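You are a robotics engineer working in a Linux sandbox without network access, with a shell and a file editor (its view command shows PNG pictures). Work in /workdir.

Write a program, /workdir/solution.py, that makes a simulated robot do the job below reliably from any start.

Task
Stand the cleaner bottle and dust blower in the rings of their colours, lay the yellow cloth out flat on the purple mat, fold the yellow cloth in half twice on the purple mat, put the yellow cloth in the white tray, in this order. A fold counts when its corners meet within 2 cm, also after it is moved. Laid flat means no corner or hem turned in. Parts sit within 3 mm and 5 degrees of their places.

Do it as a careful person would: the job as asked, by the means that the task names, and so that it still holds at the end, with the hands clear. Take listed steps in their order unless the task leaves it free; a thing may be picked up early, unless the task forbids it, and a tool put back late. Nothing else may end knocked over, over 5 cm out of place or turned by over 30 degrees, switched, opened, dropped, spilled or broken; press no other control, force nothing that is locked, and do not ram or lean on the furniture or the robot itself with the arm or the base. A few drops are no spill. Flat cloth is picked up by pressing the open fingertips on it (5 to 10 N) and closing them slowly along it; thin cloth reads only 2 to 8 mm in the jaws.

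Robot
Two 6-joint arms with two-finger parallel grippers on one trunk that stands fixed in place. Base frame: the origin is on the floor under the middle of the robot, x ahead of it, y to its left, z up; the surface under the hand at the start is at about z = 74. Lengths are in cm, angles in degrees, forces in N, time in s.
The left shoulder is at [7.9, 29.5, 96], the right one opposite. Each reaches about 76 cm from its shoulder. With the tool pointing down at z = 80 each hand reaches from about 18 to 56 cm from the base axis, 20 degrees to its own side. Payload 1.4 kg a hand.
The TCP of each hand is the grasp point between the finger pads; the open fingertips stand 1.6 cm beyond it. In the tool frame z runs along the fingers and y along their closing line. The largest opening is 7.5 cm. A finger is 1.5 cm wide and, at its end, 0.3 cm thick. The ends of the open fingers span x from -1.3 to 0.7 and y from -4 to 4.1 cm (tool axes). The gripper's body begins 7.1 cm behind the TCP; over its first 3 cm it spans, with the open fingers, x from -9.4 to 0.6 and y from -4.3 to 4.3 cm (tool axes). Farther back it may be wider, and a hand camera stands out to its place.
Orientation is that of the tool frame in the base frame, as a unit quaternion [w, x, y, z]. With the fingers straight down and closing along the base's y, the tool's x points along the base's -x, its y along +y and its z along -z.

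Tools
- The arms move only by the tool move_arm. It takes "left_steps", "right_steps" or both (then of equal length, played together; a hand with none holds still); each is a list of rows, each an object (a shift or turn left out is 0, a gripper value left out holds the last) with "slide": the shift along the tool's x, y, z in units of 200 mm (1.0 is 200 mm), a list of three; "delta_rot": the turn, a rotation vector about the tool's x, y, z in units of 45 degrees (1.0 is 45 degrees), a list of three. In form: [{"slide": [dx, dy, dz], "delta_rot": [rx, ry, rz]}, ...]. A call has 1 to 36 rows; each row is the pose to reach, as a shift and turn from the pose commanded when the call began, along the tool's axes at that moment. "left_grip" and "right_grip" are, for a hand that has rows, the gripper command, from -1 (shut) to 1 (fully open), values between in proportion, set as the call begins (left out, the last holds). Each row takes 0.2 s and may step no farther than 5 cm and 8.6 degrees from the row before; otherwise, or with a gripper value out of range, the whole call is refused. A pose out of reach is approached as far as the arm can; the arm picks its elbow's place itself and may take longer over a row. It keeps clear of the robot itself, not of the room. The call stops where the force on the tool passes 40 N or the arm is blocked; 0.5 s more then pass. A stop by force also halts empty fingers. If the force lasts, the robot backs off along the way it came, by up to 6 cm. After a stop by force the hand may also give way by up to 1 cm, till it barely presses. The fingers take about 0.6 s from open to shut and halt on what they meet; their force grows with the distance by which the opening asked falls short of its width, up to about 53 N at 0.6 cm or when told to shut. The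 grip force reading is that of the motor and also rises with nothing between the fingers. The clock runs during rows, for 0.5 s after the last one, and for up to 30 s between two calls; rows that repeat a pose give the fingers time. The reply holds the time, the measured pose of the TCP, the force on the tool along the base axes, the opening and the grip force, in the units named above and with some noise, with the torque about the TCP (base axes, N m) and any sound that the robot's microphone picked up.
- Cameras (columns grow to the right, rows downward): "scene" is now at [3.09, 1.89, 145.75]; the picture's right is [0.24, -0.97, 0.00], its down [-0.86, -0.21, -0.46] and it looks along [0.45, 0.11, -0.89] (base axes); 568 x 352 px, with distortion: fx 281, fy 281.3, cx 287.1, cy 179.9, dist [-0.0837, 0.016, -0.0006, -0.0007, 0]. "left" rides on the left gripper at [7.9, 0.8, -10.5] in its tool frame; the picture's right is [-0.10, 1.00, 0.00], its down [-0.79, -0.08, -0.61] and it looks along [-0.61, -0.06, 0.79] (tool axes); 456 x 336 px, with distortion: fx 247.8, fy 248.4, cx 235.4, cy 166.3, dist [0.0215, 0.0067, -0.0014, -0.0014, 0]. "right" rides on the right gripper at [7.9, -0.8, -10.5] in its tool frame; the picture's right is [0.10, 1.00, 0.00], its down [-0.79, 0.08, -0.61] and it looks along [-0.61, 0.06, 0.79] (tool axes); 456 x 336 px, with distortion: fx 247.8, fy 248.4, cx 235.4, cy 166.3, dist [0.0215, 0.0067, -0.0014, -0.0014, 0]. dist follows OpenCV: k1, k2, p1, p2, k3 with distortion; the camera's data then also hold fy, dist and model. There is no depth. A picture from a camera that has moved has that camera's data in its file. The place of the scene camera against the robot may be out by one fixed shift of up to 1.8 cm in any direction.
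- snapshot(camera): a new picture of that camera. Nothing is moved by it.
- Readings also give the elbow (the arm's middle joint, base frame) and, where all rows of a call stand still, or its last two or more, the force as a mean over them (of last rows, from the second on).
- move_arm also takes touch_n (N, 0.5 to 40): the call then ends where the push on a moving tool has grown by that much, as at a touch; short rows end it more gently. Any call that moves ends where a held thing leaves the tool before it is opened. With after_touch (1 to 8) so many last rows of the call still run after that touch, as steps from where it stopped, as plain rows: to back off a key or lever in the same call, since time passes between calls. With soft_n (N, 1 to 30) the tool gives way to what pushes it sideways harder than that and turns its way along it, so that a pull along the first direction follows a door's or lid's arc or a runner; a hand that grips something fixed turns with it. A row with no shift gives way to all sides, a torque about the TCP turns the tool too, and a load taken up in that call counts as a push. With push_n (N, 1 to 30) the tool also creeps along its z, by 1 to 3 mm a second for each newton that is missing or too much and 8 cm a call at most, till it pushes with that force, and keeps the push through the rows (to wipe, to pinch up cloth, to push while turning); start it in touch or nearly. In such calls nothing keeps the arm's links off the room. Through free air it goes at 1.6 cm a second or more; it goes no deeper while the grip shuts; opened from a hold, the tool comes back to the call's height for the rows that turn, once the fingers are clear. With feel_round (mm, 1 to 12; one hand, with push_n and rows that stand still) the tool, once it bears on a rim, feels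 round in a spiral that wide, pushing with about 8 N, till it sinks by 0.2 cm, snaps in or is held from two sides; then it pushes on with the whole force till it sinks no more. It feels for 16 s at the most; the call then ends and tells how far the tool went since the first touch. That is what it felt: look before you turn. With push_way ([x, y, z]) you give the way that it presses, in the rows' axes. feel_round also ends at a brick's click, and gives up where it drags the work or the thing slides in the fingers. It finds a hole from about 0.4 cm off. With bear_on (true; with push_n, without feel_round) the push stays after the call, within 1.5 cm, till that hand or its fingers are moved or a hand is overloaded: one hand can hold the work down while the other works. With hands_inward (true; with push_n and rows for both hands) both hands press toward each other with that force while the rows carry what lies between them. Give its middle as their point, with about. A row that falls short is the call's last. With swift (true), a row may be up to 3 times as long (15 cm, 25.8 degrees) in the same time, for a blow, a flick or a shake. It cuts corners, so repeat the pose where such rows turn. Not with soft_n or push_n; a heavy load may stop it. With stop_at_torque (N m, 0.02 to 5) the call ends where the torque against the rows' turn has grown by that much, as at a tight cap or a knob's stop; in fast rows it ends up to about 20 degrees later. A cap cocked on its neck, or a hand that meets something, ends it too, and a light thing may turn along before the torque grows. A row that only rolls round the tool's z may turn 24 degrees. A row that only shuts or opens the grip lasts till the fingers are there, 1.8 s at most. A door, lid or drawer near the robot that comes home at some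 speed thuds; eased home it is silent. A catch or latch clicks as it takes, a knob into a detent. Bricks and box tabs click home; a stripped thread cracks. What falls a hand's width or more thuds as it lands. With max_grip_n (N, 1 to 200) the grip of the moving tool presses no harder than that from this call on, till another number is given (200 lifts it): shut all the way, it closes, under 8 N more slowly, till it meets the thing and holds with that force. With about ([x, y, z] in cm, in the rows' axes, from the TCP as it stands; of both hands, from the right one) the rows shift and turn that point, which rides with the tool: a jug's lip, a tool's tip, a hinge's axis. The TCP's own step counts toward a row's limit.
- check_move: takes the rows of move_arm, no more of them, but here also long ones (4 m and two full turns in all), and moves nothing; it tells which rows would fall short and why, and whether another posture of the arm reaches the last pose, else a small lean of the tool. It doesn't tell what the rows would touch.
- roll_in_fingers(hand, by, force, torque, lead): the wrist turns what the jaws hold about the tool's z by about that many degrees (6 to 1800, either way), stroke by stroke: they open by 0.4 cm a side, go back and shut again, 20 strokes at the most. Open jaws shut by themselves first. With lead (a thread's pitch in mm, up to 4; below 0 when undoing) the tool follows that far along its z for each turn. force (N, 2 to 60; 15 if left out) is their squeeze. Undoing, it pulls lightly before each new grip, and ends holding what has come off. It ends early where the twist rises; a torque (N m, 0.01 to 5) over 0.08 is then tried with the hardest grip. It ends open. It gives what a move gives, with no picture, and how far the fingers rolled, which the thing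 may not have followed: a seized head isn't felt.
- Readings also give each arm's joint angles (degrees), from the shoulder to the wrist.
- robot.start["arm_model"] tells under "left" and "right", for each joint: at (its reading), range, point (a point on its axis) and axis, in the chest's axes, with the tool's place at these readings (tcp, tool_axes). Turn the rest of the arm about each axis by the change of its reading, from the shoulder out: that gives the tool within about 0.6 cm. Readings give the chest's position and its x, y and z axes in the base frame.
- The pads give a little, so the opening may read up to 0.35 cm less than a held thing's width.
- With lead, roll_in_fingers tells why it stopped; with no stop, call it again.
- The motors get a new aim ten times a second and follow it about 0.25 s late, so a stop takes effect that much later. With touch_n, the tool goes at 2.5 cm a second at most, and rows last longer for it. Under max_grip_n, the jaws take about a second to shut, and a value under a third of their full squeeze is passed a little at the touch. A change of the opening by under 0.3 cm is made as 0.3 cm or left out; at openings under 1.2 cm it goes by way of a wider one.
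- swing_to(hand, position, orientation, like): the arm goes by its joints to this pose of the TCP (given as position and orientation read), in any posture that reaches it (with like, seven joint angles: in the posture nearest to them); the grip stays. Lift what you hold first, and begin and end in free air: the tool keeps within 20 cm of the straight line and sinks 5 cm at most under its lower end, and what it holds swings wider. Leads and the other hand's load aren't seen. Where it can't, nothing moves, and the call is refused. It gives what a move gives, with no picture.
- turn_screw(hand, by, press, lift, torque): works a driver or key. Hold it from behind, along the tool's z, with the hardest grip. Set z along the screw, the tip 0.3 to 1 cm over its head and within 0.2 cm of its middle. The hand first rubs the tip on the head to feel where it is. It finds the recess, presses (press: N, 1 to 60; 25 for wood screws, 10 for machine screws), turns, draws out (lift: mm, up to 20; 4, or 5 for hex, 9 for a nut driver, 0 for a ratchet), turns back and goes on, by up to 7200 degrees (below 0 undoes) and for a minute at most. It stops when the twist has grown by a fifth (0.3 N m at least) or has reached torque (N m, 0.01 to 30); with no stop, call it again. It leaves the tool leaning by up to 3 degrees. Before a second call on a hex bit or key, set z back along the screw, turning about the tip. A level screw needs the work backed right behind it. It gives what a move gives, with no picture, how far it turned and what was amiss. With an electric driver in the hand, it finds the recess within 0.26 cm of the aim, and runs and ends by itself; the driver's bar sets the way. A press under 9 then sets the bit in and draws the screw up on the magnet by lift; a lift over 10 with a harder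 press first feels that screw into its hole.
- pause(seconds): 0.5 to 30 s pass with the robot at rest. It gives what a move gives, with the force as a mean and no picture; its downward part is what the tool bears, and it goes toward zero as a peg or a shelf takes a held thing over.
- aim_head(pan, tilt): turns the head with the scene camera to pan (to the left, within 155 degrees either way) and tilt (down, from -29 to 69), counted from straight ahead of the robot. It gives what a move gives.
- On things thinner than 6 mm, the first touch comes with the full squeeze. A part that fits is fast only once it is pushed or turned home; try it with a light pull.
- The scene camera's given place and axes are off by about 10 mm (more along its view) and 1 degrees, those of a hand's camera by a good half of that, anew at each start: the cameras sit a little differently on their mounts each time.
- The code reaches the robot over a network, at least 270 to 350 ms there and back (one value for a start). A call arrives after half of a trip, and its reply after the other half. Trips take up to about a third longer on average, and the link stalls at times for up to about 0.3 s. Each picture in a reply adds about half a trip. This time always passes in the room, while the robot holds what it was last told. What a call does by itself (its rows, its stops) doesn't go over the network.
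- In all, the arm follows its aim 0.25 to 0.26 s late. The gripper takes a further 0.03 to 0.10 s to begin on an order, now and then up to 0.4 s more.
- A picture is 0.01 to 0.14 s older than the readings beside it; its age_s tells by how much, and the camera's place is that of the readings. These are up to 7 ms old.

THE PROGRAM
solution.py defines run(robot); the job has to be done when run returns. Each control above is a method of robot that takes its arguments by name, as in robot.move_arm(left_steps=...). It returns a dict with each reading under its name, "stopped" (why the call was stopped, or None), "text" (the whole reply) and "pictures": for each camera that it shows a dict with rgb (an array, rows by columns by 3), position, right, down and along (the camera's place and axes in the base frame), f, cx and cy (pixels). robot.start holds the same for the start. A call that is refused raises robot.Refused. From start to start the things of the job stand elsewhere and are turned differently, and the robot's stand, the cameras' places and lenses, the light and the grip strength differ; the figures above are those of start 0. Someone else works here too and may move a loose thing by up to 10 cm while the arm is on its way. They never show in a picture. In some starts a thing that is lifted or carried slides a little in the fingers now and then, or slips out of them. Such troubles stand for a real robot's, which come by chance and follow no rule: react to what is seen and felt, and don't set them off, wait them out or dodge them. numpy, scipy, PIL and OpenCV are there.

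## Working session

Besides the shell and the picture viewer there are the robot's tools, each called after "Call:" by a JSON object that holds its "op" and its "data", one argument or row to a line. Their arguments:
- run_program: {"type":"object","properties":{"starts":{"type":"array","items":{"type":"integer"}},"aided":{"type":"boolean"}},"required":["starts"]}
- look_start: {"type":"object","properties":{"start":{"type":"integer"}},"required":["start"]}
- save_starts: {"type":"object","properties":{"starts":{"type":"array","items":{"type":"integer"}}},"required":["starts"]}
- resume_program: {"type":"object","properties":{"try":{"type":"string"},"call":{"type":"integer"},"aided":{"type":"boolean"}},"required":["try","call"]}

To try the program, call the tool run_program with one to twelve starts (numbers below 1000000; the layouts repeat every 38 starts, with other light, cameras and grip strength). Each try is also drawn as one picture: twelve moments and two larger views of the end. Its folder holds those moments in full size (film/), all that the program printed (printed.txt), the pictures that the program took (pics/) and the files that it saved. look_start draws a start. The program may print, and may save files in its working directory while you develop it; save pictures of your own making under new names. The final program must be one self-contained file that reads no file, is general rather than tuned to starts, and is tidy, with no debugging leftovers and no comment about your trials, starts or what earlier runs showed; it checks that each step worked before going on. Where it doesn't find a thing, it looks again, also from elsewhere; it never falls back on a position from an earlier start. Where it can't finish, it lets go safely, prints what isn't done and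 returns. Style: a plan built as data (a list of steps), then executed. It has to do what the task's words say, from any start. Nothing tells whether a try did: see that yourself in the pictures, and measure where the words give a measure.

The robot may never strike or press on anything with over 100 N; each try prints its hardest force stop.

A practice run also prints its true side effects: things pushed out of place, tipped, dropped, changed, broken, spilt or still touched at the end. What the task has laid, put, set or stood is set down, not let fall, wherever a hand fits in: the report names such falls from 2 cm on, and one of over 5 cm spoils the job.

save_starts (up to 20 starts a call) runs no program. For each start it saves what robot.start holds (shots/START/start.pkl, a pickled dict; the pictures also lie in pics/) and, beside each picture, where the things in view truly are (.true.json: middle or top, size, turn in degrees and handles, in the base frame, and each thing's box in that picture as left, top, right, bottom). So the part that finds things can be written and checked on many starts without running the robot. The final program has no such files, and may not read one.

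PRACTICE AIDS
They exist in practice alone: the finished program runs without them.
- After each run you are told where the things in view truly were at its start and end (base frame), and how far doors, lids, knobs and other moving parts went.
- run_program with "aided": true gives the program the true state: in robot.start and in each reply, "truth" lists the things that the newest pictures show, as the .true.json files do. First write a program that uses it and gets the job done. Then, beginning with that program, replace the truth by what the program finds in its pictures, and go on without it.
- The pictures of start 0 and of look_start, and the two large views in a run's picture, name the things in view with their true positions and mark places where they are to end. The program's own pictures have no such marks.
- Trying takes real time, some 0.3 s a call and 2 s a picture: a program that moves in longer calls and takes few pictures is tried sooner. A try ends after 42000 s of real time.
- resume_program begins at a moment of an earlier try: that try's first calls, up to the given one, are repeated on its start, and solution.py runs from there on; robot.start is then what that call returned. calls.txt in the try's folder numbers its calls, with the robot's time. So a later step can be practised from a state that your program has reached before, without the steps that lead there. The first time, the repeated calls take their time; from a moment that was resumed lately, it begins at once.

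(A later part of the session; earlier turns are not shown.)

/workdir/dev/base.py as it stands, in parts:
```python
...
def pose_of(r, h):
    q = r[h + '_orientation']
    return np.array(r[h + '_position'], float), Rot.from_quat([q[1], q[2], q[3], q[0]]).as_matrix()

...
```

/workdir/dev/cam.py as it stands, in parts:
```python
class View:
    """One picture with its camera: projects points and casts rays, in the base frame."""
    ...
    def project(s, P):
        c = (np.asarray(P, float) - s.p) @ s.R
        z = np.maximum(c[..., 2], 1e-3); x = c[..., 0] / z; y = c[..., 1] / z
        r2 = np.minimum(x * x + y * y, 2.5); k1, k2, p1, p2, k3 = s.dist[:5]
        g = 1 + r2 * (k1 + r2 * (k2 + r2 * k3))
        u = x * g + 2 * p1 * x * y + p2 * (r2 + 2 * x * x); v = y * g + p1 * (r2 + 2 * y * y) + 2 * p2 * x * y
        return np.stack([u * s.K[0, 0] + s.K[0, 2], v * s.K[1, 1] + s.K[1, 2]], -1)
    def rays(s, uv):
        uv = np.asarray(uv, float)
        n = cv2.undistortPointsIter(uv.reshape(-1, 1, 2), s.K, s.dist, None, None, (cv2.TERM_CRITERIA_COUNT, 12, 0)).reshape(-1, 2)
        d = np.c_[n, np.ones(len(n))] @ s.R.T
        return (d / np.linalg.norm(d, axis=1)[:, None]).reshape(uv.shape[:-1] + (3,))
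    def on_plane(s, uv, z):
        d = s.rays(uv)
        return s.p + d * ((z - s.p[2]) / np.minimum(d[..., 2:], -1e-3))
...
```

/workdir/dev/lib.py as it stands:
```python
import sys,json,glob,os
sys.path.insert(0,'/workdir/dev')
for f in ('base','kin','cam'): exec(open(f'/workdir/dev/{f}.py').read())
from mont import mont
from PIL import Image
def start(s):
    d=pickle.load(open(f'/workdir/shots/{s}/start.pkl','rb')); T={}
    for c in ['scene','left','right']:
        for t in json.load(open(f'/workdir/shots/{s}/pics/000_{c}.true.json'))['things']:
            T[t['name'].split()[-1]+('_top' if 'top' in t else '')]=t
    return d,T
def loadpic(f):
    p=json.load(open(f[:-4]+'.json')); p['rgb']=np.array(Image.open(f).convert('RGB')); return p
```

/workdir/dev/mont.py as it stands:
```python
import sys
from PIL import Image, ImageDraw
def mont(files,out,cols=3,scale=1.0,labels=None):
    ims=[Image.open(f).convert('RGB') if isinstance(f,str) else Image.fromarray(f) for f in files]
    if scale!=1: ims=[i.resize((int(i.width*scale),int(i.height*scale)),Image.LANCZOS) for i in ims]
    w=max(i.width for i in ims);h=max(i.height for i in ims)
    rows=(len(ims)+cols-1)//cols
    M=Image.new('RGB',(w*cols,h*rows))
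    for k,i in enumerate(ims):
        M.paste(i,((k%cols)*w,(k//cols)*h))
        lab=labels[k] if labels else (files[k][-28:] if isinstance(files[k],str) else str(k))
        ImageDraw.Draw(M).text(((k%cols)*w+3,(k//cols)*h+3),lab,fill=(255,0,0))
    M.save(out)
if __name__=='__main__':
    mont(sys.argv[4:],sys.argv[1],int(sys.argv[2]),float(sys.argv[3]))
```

Call:
{"op": "run_program", "data": {
  "starts": [7,16,1,17],
  "aided": true
}}

```text
start 7: the program ran to its end; ended at 41 s after 32 calls; force stops 0; side effects: none; picture: runs/007_start7/film.png
truly, at the start (base frame, cm): blue screen cleaner bottle middle [50.0, 16.2, 81.2], turned -26.0 degrees; red dust blower middle [31.4, 22.7, 80.4], turned 3.0 degrees; yellow cloth middle [47.6, -32.1, 75.9], its own corners [[46.0, -26.2, 74.1], [38.4, -33.7, 74.1], [53.2, -36.9, 74.1], [50.0, -25.2, 74.6]], 25% lying open; purple mat top [49.6, 3.6, 74.0], turned -90.0 degrees; white tray top [31.8, 41.9, 74.4], turned -90.0 degrees; white tray middle [35.6, 41.9, 75.8], turned -90.0 degrees; red-taped hard disk middle [32.6, 69.8, 79.6], turned -90.0 degrees; disk holder middle [32.6, 69.8, 75.6], turned -90.0 degrees; hard disk middle [32.6, 83.2, 80.4], turned -90.0 degrees
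truly, at the end (base frame, cm): blue screen cleaner bottle middle [50.0, 16.2, 81.2], turned -26.0 degrees; red dust blower middle [31.4, 22.7, 80.4], turned 3.0 degrees; yellow cloth middle [47.6, -32.1, 75.9], its own corners [[46.0, -26.2, 74.1], [38.4, -33.7, 74.1], [53.2, -36.9, 74.1], [50.0, -25.2, 74.6]], 25% lying open; purple mat top [49.6, 3.6, 74.0], turned -90.0 degrees; white tray top [31.8, 41.9, 74.4], turned -90.0 degrees; white tray middle [35.6, 41.9, 75.8], turned -90.0 degrees; red-taped hard disk middle [32.6, 69.8, 79.6], turned -90.0 degrees; disk holder middle [32.6, 69.8, 75.6], turned -90.0 degrees; hard disk middle [32.6, 83.2, 80.4], turned -90.0 degrees

start 16: the program ran to its end; ended at 40 s after 32 calls; force stops 0; side effects: none; picture: runs/007_start16/film.png
truly, at the start (base frame, cm): blue screen cleaner bottle middle [39.9, -1.8, 81.2], turned -45.0 degrees; red dust blower middle [50.0, 15.9, 80.4], turned 114.0 degrees; yellow cloth middle [48.2, -30.5, 75.7], its own corners [[42.0, -26.9, 74.1], [42.2, -38.4, 74.1], [56.0, -29.6, 74.1], [46.7, -22.1, 74.4]], 28% lying open; purple mat top [49.6, 3.6, 74.0], turned -90.0 degrees; white tray top [31.8, 41.9, 74.4], turned -90.0 degrees; white tray middle [35.6, 41.9, 75.8], turned -90.0 degrees; red-taped hard disk middle [32.6, 69.8, 79.6], turned -90.0 degrees; disk holder middle [32.6, 69.8, 75.6], turned -90.0 degrees
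truly, at the end (base frame, cm): blue screen cleaner bottle middle [39.9, -1.8, 81.2], turned -45.0 degrees; red dust blower middle [50.0, 15.9, 80.4], turned 114.0 degrees; yellow cloth middle [48.2, -30.5, 75.7], its own corners [[42.0, -26.9, 74.1], [42.2, -38.4, 74.1], [56.0, -29.6, 74.1], [46.7, -22.1, 74.4]], 28% lying open; purple mat top [49.6, 3.6, 74.0], turned -90.0 degrees; white tray top [31.8, 41.9, 74.4], turned -90.0 degrees; white tray middle [35.6, 41.9, 75.8], turned -90.0 degrees; red-taped hard disk middle [32.6, 69.8, 79.6], turned -90.0 degrees; disk holder middle [32.6, 69.8, 75.6], turned -90.0 degrees; hard disk middle [32.6, 83.2, 80.4], turned -90.0 degrees

start 1: the program ran to its end; ended at 39 s after 32 calls; force stops 0; side effects: none; picture: runs/007_start1/film.png
truly, at the start (base frame, cm): blue screen cleaner bottle middle [46.8, 6.0, 81.2], turned 112.0 degrees; red dust blower middle [38.6, 17.0, 80.4], turned -73.0 degrees; yellow cloth middle [43.0, -30.8, 75.8], its own corners [[37.9, -27.2, 74.1], [36.4, -37.6, 74.4], [53.3, -30.5, 74.1], [43.7, -23.0, 74.1]], 26% lying open; purple mat top [49.6, -1.4, 74.0], turned -90.0 degrees; white tray top [31.8, 36.9, 74.4], turned -90.0 degrees; white tray middle [35.6, 36.9, 75.8], turned -90.0 degrees; red-taped hard disk middle [32.6, 64.8, 79.6], turned -90.0 degrees; disk holder middle [32.6, 64.8, 75.6], turned -90.0 degrees; hard disk middle [32.6, 78.2, 80.4], turned -90.0 degrees; blue hold-down bar middle [32.6, 84.8, 86.1], turned -90.0 degrees; disk dock middle [32.6, 84.8, 80.7], turned -90.0 degrees
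truly, at the end (base frame, cm): blue screen cleaner bottle middle [46.8, 6.0, 81.2], turned 112.0 degrees; red dust blower middle [38.6, 17.0, 80.4], turned -73.0 degrees; yellow cloth middle [43.0, -30.8, 75.8], its own corners [[37.9, -27.2, 74.1], [36.4, -37.6, 74.4], [53.3, -30.5, 74.1], [43.7, -23.0, 74.1]], 26% lying open; purple mat top [49.6, -1.4, 74.0], turned -90.0 degrees; white tray top [31.8, 36.9, 74.4], turned -90.0 degrees; white tray middle [35.6, 36.9, 75.8], turned -90.0 degrees; red-taped hard disk middle [32.6, 64.8, 79.6], turned -90.0 degrees; disk holder middle [32.6, 64.8, 75.6], turned -90.0 degrees; hard disk middle [32.6, 78.2, 80.4], turned -90.0 degrees

start 17: the program ran to its end; ended at 36 s after 32 calls; force stops 0; side effects: none; picture: runs/007_start17/film.png
truly, at the start (base frame, cm): blue screen cleaner bottle middle [48.7, -5.1, 81.2], turned -162.0 degrees; red dust blower middle [48.8, 9.2, 80.4], turned 52.0 degrees; yellow cloth middle [52.7, -32.6, 75.7], its own corners [[50.0, -27.2, 74.1], [43.7, -36.0, 74.3], [59.5, -34.9, 74.1], [55.4, -25.3, 74.1]], 26% lying open; purple mat top [54.6, 3.6, 74.0], turned -90.0 degrees; white tray top [36.8, 41.9, 74.4], turned -90.0 degrees; white tray middle [40.6, 41.9, 75.8], turned -90.0 degrees; red-taped hard disk middle [37.6, 69.8, 79.6], turned -90.0 degrees; disk holder middle [37.6, 69.8, 75.6], turned -90.0 degrees; hard disk middle [37.6, 83.2, 80.4], turned -90.0 degrees
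truly, at the end (base frame, cm): blue screen cleaner bottle middle [48.7, -5.1, 81.2], turned -162.0 degrees; red dust blower middle [48.8, 9.2, 80.4], turned 52.0 degrees; yellow cloth middle [52.7, -32.6, 75.7], its own corners [[50.0, -27.2, 74.1], [43.7, -36.0, 74.3], [59.5, -34.9, 74.1], [55.4, -25.3, 74.1]], 26% lying open; purple mat top [54.6, 3.6, 74.0], turned -90.0 degrees; white tray top [36.8, 41.9, 74.4], turned -90.0 degrees; white tray middle [40.6, 41.9, 75.8], turned -90.0 degrees; red-taped hard disk middle [37.6, 69.8, 79.6], turned -90.0 degrees; disk holder middle [37.6, 69.8, 75.6], turned -90.0 degrees; hard disk middle [37.6, 83.2, 80.4], turned -90.0 degrees
```

```bash
cd /workdir; ls -d runs/*; ls -l --time-style=full-iso runs/*/log.pkl
```

```text
runs/002_start1
runs/005_start0
runs/006_start0
runs/007_start1
runs/007_start16
runs/007_start17
runs/007_start7
-rw-r--r-- 1 agent agent 6792778 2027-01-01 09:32:44.007851501 +0000 runs/005_start0/log.pkl
-rw-r--r-- 1 agent agent 4438898 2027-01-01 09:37:22.659864822 +0000 runs/006_start0/log.pkl
-rw-r--r-- 1 agent agent 7583947 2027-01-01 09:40:59.687875198 +0000 runs/007_start1/log.pkl
-rw-r--r-- 1 agent agent 7583518 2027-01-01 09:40:59.603875194 +0000 runs/007_start16/log.pkl
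-rw-r--r-- 1 agent agent 7587539 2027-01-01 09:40:57.499875093 +0000 runs/007_start17/log.pkl
-rw-r--r-- 1 agent agent 7584712 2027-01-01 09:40:59.711875199 +0000 runs/007_start7/log.pkl
```

```bash
cd /workdir; P=runs/007_start16/pics; python3 dev/mont.py view/a.png 5 0.8 $(ls $P/*left.png | tail -n +2)
```

```text
(no output)
```

View /workdir/view/a.png

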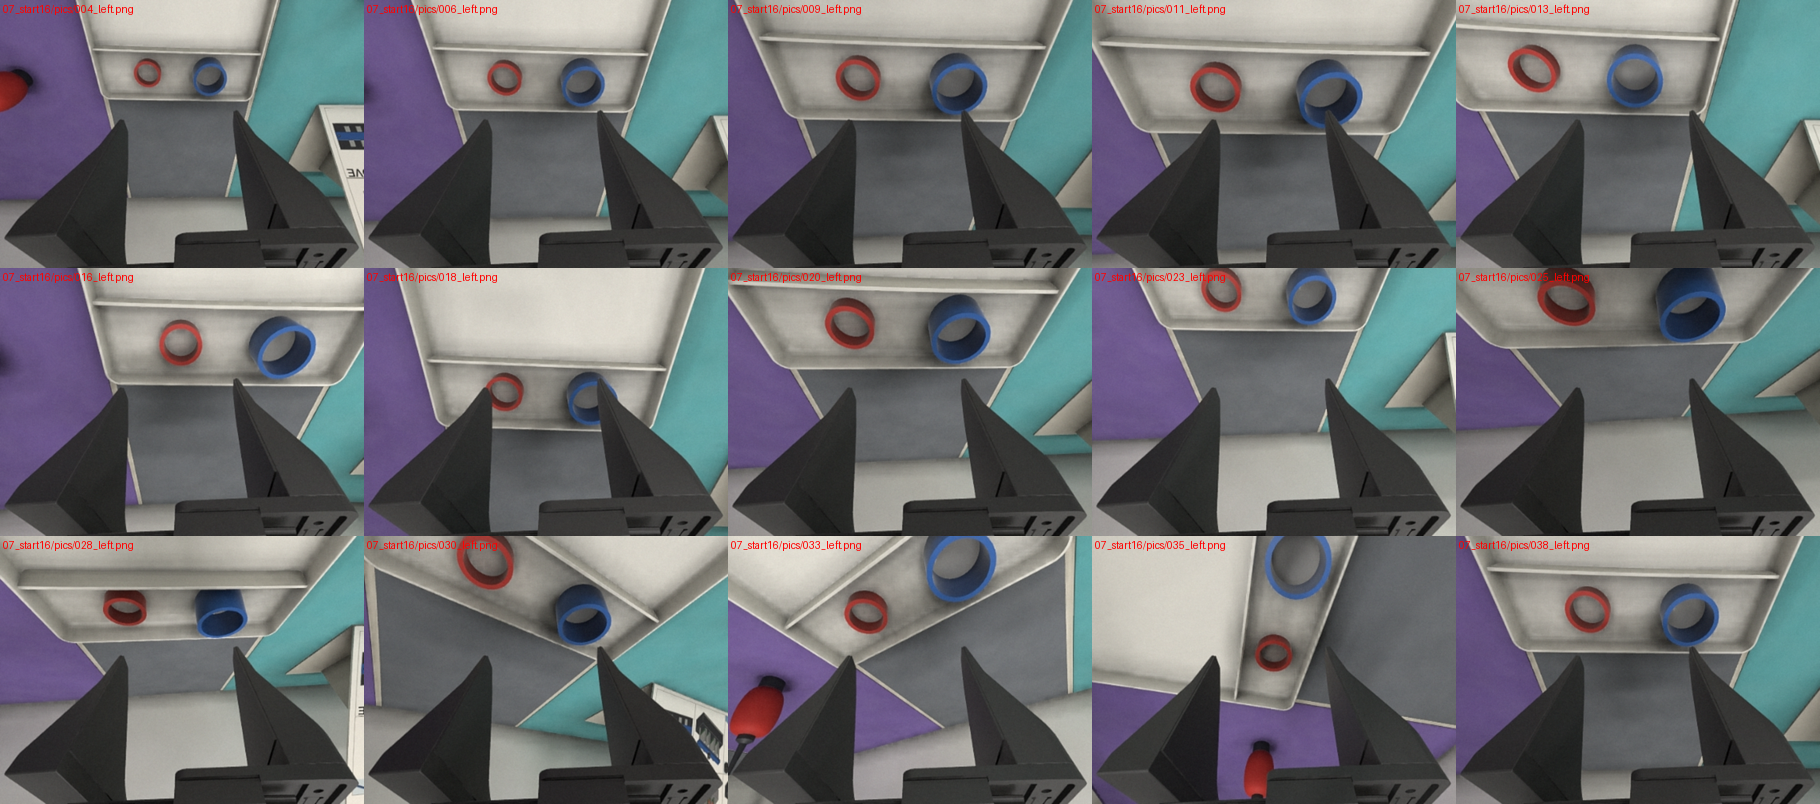

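```bash
cd /workdir; cat > dev/calib.py <<'EOF'
exec(open('dev/lib.py').read())
from scipy.optimize import least_squares
from scipy.sparse import lil_matrix
def contours(score,level,U=4):
    s=cv2.resize(score.astype(np.float32),None,fx=U,fy=U,interpolation=cv2.INTER_CUBIC)
    cs,h=cv2.findContours((s>level).astype(np.uint8),cv2.RETR_CCOMP,cv2.CHAIN_APPROX_NONE)
    return [((c[:,0]+.5)/U-.5,h[0][i][3],cv2.contourArea(c)/U/U) for i,c in enumerate(cs)]
obs=[]
for s in (7,16,1,17):
    d,T=start(s); log=pickle.load(open(f'runs/007_start{s}/log.pkl','rb')); c=np.array(T['tray']['centre']); my=T['mat_top']['top'][1]
    last=None
    for n,kw,r in log:
        if 'left_position' in r: last=r
        if n=='snapshot' and kw['camera']=='left':
            v=View(r['pictures']['left']); f=cv2.GaussianBlur(v.rgb.astype(np.float32),(0,0),.6)
            hsv=cv2.cvtColor(f/255,cv2.COLOR_RGB2HSV); H,S,V=cv2.split(hsv)
            R,G,B=cv2.split(f)
            dark=cv2.dilate(((V<.24)&(S<.35)).astype(np.uint8),np.ones((7,7)))>0
            o=dict(s=s,v=v,c=c,my=my,r=last)
            for name,sc,g in (('red',R-(G+B)/2,c+[12.2,-5.5,0]),('blue',B-R-np.abs(R-G)*0,c+[12.2,5.5,0])):
                m=((H<20)|(H>340)) if name=='red' else ((H>200)&(H<232))
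                m=(m&(S>.45)&(V>.12)).astype(np.uint8)
                nn,lab,st,ce=cv2.connectedComponentsWithStats(m); u=v.project(g)
                k=1+np.argmin([np.linalg.norm(ce[i]-u)+1e3*(st[i,4]<100) for i in range(1,nn)])
                near=cv2.dilate((lab==k).astype(np.uint8),np.ones((9,9)))
                # normalise by local ring colour
                w=cv2.erode((lab==k).astype(np.float32),np.ones((3,3)))
                loc=cv2.GaussianBlur(sc*w,(0,0),2.5)/(cv2.GaussianBlur(w,(0,0),2.5)+1e-6)
                cs=contours(np.where(near>0,sc/np.maximum(loc,15),0),.5)
                io=max(range(len(cs)),key=lambda i:cs[i][2]); holes=[x for x in cs if x[1]==io and x[2]>30]
                def keep(p):
                    q=np.round(p).astype(int).clip(0,[455,335]); p=p[(~dark[q[:,1],q[:,0]])&(p[:,1]>3)]
                    return p[::max(1,len(p)//50)]
                oo=cs[io][0]
                o[name+'_out']=keep(oo) if holes else np.zeros((0,2)); o[name+'_in']=keep(max(holes,key=lambda x:x[2])[0]) if holes else np.zeros((0,2))
            for name,m,sc,y0 in (('mat',(H>245)&(H<290)&(S>.25),None,my+24.6),('teal',(H>165)&(H<195)&(S>.25),None,my+52.4)):
                p=np.vstack([x[0] for x in contours(cv2.GaussianBlur(m.astype(np.float32),(0,0),1),.5) if x[2]>200]+[np.zeros((0,2))])
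                q=np.round(p).astype(int).clip(0,[455,335]); p=p[(~dark[q[:,1],q[:,0]])&(p[:,1]>3)&(p[:,0]>3)&(p[:,0]<452)]
                if len(p):
                    P=v.on_plane(p,74); p=p[(np.abs(P[:,1]-y0)<4)&(P[:,0]>c[0]+23)&(P[:,0]<c[0]+40)]
                o[name]=p[::max(1,len(p)//20)]
            for k in ('red_out','red_in','blue_out','blue_in','mat','teal'):
                o[k+'_d']=v.rays(o[k]) if len(o[k]) else np.zeros((0,3))
            if len(o['red_in']) and len(o['blue_in']): obs.append(o)
print(len(obs))
def res1(g,e,o):
    v=o['v']; p=v.p+e[:3]; Rr=Rot.from_rotvec(e[3:],degrees=True).as_matrix(); out=[]
    for name,gg in (('red',g[:5]),('blue',g[5:10])):
        cc=o['c'][:2]+gg[:2]; zs=np.linspace(74.4,74.4+gg[4],9)
        for kind in ('_out','_in'):
            d=o[name+kind+'_d']@Rr.T; t=(zs[None]-p[2])/d[:,2:]
            r=np.linalg.norm(p[:2]+t[...,None]*d[:,None,:2]-cc,axis=-1)
            out.append((r.min(1)-gg[2] if kind=='_out' else r.max(1)-gg[3])/t[:,4]*250)
    for name,y in (('mat',o['my']+24.6),('teal',o['my']+g[10])):
        d=o[name+'_d']@Rr.T; t=(74-p[2])/d[:,2]
        out.append((p[1]+t*d[:,1]-y)/t*150)
    out.append(e/np.array([1,1,1,4,4,4])*.5)
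    return np.concatenate(out)
def res(x): return np.concatenate([res1(x[:11],x[11+6*i:17+6*i],o) for i,o in enumerate(obs)])
x0=np.r_[12.2,-5.5,2.1,1.6,1.2,12.2,5.5,2.8,2.3,3,52.4,np.zeros(6*len(obs))]
ns=[len(res1(x0[:11],np.zeros(6),o)) for o in obs]; S=lil_matrix((sum(ns),len(x0)),dtype=int); a=0
for i,n in enumerate(ns): S[a:a+n,:11]=1; S[a:a+n,11+6*i:17+6*i]=1; a+=n
from scipy.optimize._numdiff import approx_derivative, group_columns
S=S.tocsr(); grp=group_columns(S)
x=x0
for sc in (8,3,1,.6):
    for it in range(8):
        r=res(x); J=approx_derivative(res,x,sparsity=(S,grp),abs_step=1e-4,method='2-point'); w=1/(1+(r/sc)**2)
        Hh=(J.T@J.multiply(w[:,None])).toarray(); x=x-np.linalg.solve(Hh+1e-2*np.eye(len(x)),J.T@(w*r))
print(x[:11].round(2),np.median(np.abs(res(x))))
sd=np.sqrt(np.diag(np.linalg.inv(Hh)))*.6; print(sd[:11].round(2))
for i,o in enumerate(obs):
    e=x[11+6*i:17+6*i]; p,R=pose_of(o['r'],'left'); v=o['v']; Rr=Rot.from_rotvec(e[3:],degrees=True).as_matrix()
    tcp=v.p+e[:3]+Rr@(p-v.p)
    print(o['s'],p.round(0),np.round(o['r']['left_joint angles']).astype(int),'cam',e[:3].round(2),e[3:].round(1),'tcp',(tcp-p).round(2),'sd',sd[14+6*i:17+6*i].round(1), np.median(np.abs(res1(x[:11],e,o))).round(2))
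EOF
python3 dev/calib.py
```

```text
40
[12.12 -5.21  2.05  1.68  1.42 12.92  4.99  2.64  2.39  1.77 51.58] 0.3815246226583617
[0.25 0.08 0.02 0.02 0.02 0.26 0.17 0.02 0.02 0.02 0.24]
7 [44. 42. 97.] [-17  40   0  52  87  90  -7] cam [ 2.16  0.   -0.78] [-0.2  4.1 -3.3] tcp [ 1.42 -0.49 -1.35] sd [0.2 0.3 0.1] 0.22
7 [46. 42. 90.] [-16  45   0  61  75  90  -6] cam [ 1.34  0.24 -1.13] [-0.8  2.9 -3.2] tcp [ 0.8  -0.35 -1.54] sd [0.2 0.4 0.1] 0.24
7 [48. 47. 85.] [-21  57   0  49  73  90 -11] cam [ 1.7   1.05 -0.84] [-3.   4.1 -3.6] tcp [ 0.95  0.   -1.4 ] sd [0.2 0.2 0.1] 0.57
7 [47. 37. 85.] [-9 49  0 66 66 90  0] cam [ 0.73 -0.03 -2.32] [ 0.3  0.7 -3.2] tcp [ 0.62 -0.42 -2.42] sd [0.1 0.2 0.1] 0.53
7 [48. 42. 85.] [-16  36   0  86  43  89  -6] cam [ 0.87  0.4  -1.47] [-1.3  1.7 -2.3] tcp [ 0.65 -0.21 -1.8 ] sd [0.1 0.2 0.1] 0.26
7 [48. 42. 92.] [-16  33   0  75  57  89  -6] cam [ 1.56  0.42 -1.13] [-0.5  3.6 -3.2] tcp [ 1.06 -0.23 -1.79] sd [0.2 0.2 0.1] 0.34
7 [48. 42. 85.] [-16  25   0 107  19  87  -6] cam [ 0.94  0.1  -1.63] [-1.3  1.2 -1.4] tcp [ 0.86 -0.32 -1.9 ] sd [0.1 0.1 0.1] 0.29
7 [48. 42. 85.] [-16  36   0  85  44  96  23] cam [ 0.1   0.65 -2.05] [-1.   0.3 -2.9] tcp [ 0.35  0.07 -2.18] sd [0.1 0.1 0.1] 0.67
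7 [48. 42. 85.] [-15  52   0  60  68  90  -6] cam [ 1.38  0.31 -1.2 ] [-1.5  3.  -3.8] tcp [ 0.83 -0.48 -1.62] sd [0.2 0.3 0.1] 0.31
16 [43. 42. 97.] [-17  39   0  53  87  90  -7] cam [ 1.36  0.12 -0.41] [ 2.8  3.2 -2.8] tcp [ 0.8   0.26 -0.8 ] sd [0.2 0.3 0.1] 0.24
16 [45. 42. 91.] [-16  44   0  61  75  90  -6] cam [ 0.61  0.32 -0.69] [ 2.3  2.2 -2.7] tcp [ 0.22  0.38 -0.97] sd [0.2 0.4 0.1] 0.26
16 [48. 42. 85.] [-15  51   0  60  69  90  -6] cam [ 0.42  0.55 -0.93] [ 1.6  2.  -3. ] tcp [ 0.08  0.45 -1.18] sd [0.2 0.3 0.1] 0.29
16 [48. 47. 85.] [-21  58   0  47  75  90 -11] cam [ 1.    1.18 -0.44] [ 0.2  3.6 -3.2] tcp [ 0.36  0.79 -0.91] sd [0.2 0.2 0.1] 0.59
16 [48. 37. 85.] [-9 50  0 62 68 90  0] cam [-0.03 -0.03 -2.08] [ 3.2 -0.3 -2.8] tcp [ 0.06  0.18 -2.  ] sd [0.1 0.2 0.1] 0.55
16 [48. 42. 85.] [-16  36   0  86  43  89  -6] cam [ 0.04  0.54 -1.22] [ 1.3  0.7 -1.2] tcp [-0.04  0.51 -1.32] sd [0.1 0.2 0.1] 0.3
16 [48. 42. 92.] [-16  33   0  76  57  89  -6] cam [ 0.78  0.63 -0.78] [ 1.9  2.7 -2.1] tcp [ 0.43  0.54 -1.21] sd [0.2 0.2 0.1] 0.31
16 [48. 42. 85.] [-17  25   0 107  18  87  -6] cam [ 0.06  0.33 -1.32] [0.6 0.1 0.2] tcp [ 0.04  0.44 -1.33] sd [0.1 0.1 0.1] 0.29
16 [43. 42. 85.] [-19  16   0 120  15  86  -7] cam [-0.07  0.07 -1.42] [-0.3 -0.1  1.8] tcp [-0.11  0.42 -1.41] sd [0.1 0.1 0.1] 0.54
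16 [48. 42. 85.] [-16  36   0  86  44  96  23] cam [-0.75  0.54 -2.05] [ 1.7 -1.  -1.6] tcp [-0.44  0.53 -1.72] sd [0.1 0.1 0.1] 0.56
16 [48. 42. 85.] [-16  37   0  84  47  80 -40] cam [ 1.41  1.05 -0.34] [-0.4  3.4 -2.5] tcp [ 0.7   0.62 -0.82] sd [0.1 0.2 0.1] 0.83
16 [48. 42. 85.] [-15  52   0  59  69  90  -6] cam [ 0.41  0.3  -1.  ] [ 1.9  1.6 -3.3] tcp [ 0.15  0.2  -1.2 ] sd [0.1 0.2 0.1] 0.28
1 [44. 37. 97.] [-10  36   0  59  85  90  -1] cam [-0.13 -0.35  1.6 ] [-0.4  3.2  2.1] tcp [-0.71 -0.16  1.19] sd [0.2 0.3 0.1] 0.23
1 [46. 37. 90.] [-10  41   0  66  72  90   0] cam [-0.81 -0.08  1.38] [-0.7  2.2  2.4] tcp [-1.23  0.09  1.09] sd [0.2 0.2 0.1] 0.27
1 [48. 37. 85.] [-10  49   0  65  66  90   0] cam [-0.85  0.16  1.34] [-1.4  2.4  2.2] tcp [-1.3   0.21  1.02] sd [0.2 0.3 0.1] 0.29
1 [48. 42. 85.] [-15  52   0  59  68  90  -5] cam [-0.51  0.76  1.75] [-2.7  3.4  2. ] tcp [-1.13  0.54  1.29] sd [0.2 0.2 0.1] 0.63
1 [48. 32. 85.] [-3 48  0 67 66 90  6] cam [-1.98  0.06  0.08] [-0.8 -1.4  1.9] tcp [-1.77  0.17  0.25] sd [0.2 0.3 0.1] 0.32
1 [48. 37. 85.] [-10  34   0  90  41  90   0] cam [-1.81 -0.04  0.36] [-2.7  0.6  3. ] tcp [-1.96  0.1   0.2 ] sd [0.1 0.2 0.1] 0.21
1 [48. 37. 92.] [-10  31   0  79  55  90   0] cam [-1.11  0.1   0.86] [-2.1  2.7  2.1] tcp [-1.53  0.17  0.36] sd [0.2 0.2 0.1] 0.35
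1 [48. 37. 85.] [ -9  24   0 109  17  90   1] cam [-2.14 -0.17 -0.53] [-4.2 -0.3  3.6] tcp [-2.22  0.18 -0.58] sd [0.1 0.1 0.1] 0.41
1 [43. 37. 85.] [-10  14   0 123  14  90   0] cam [-1.98 -0.19 -0.22] [-5.6  0.5  4. ] tcp [-2.14  0.1  -0.49] sd [0.1 0.2 0.2] 0.67
1 [48. 37. 85.] [-9 34  0 89 44 97 29] cam [-1.67 -0.86 -0.31] [-2.  -1.6  2.2] tcp [-1.69 -0.81 -0.29] sd [0.1 0.2 0.1] 0.78
1 [48. 37. 85.] [-10  34   0  88  45  82 -33] cam [-0.81  2.25  1.26] [-4.5  4.7  1.8] tcp [-1.31  1.91  0.93] sd [0.1 0.2 0.1] 0.8
1 [48. 37. 85.] [-10  49   0  65  66  90   0] cam [-0.87 -0.01  1.26] [-1.3  2.2  1.9] tcp [-1.28  0.01  0.95] sd [0.1 0.2 0.1] 0.25
17 [43. 42. 98.] [-16  39   0  53  88  90 -10] cam [-0.18  0.55 -1.03] [-0.3  0.6 -2.8] tcp [-0.3   0.12 -1.11] sd [0.2 0.4 0.2] 0.27
17 [45. 42. 91.] [-16  42   0  63  74  90  -9] cam [-0.42  0.19 -1.15] [-0.3  0.4 -2.3] tcp [-0.49 -0.19 -1.2 ] sd [0.2 0.3 0.1] 0.28
17 [48. 47. 86.] [-21  55   0  52  73  90 -13] cam [-0.06  0.43 -0.64] [-1.4  2.2 -2.5] tcp [-0.46 -0.16 -0.93] sd [0.2 0.2 0.1] 0.44
17 [47. 42. 86.] [-16  34   0  88  43  88  -9] cam [-0.7  -0.43 -1.35] [-0.4 -0.1 -0.3] tcp [-0.68 -0.54 -1.34] sd [0.1 0.2 0.1] 0.37
17 [47. 42. 93.] [-16  31   0  77  57  88  -9] cam [-0.31  0.13 -1.22] [ 0.2  0.7 -1.6] tcp [-0.4  -0.13 -1.34] sd [0.1 0.2 0.1] 0.25
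17 [47. 42. 86.] [-16  34   0  88  44  95  20] cam [-0.01 -1.23 -0.38] [ 6.1  3.2 -4.9] tcp [ 0.03 -1.14 -0.28] sd [0.1 0.3 0.1] 0.89
17 [47. 42. 86.] [-16  35   0  86  48  80 -43] cam [-0.09  0.84 -0.8 ] [-1.8  1.5 -1.8] tcp [-0.5   0.31 -0.85] sd [0.1 0.2 0.1] 0.65
```

```bash
cd /workdir; cat >> dev/calib.py <<'EOF'
ims=[]
for i in (2,4,7,11,15,19,24,36):
    o=obs[i]; v=o['v']; im=cv2.resize(v.rgb[:170,80:400],None,fx=2.7,fy=2.7,interpolation=cv2.INTER_CUBIC)
    for k in ('red_out','red_in','blue_out','blue_in','mat','teal'):
        for p in o[k]: cv2.circle(im,(int((p[0]-80+.5)*2.7),int((p[1]+.5)*2.7)),1,(255,255,0),-1)
    ims.append(im)
mont(ims[:6],'view/a.png',2)
EOF
python3 dev/calib.py >/dev/null
```

```text
(no output)
```

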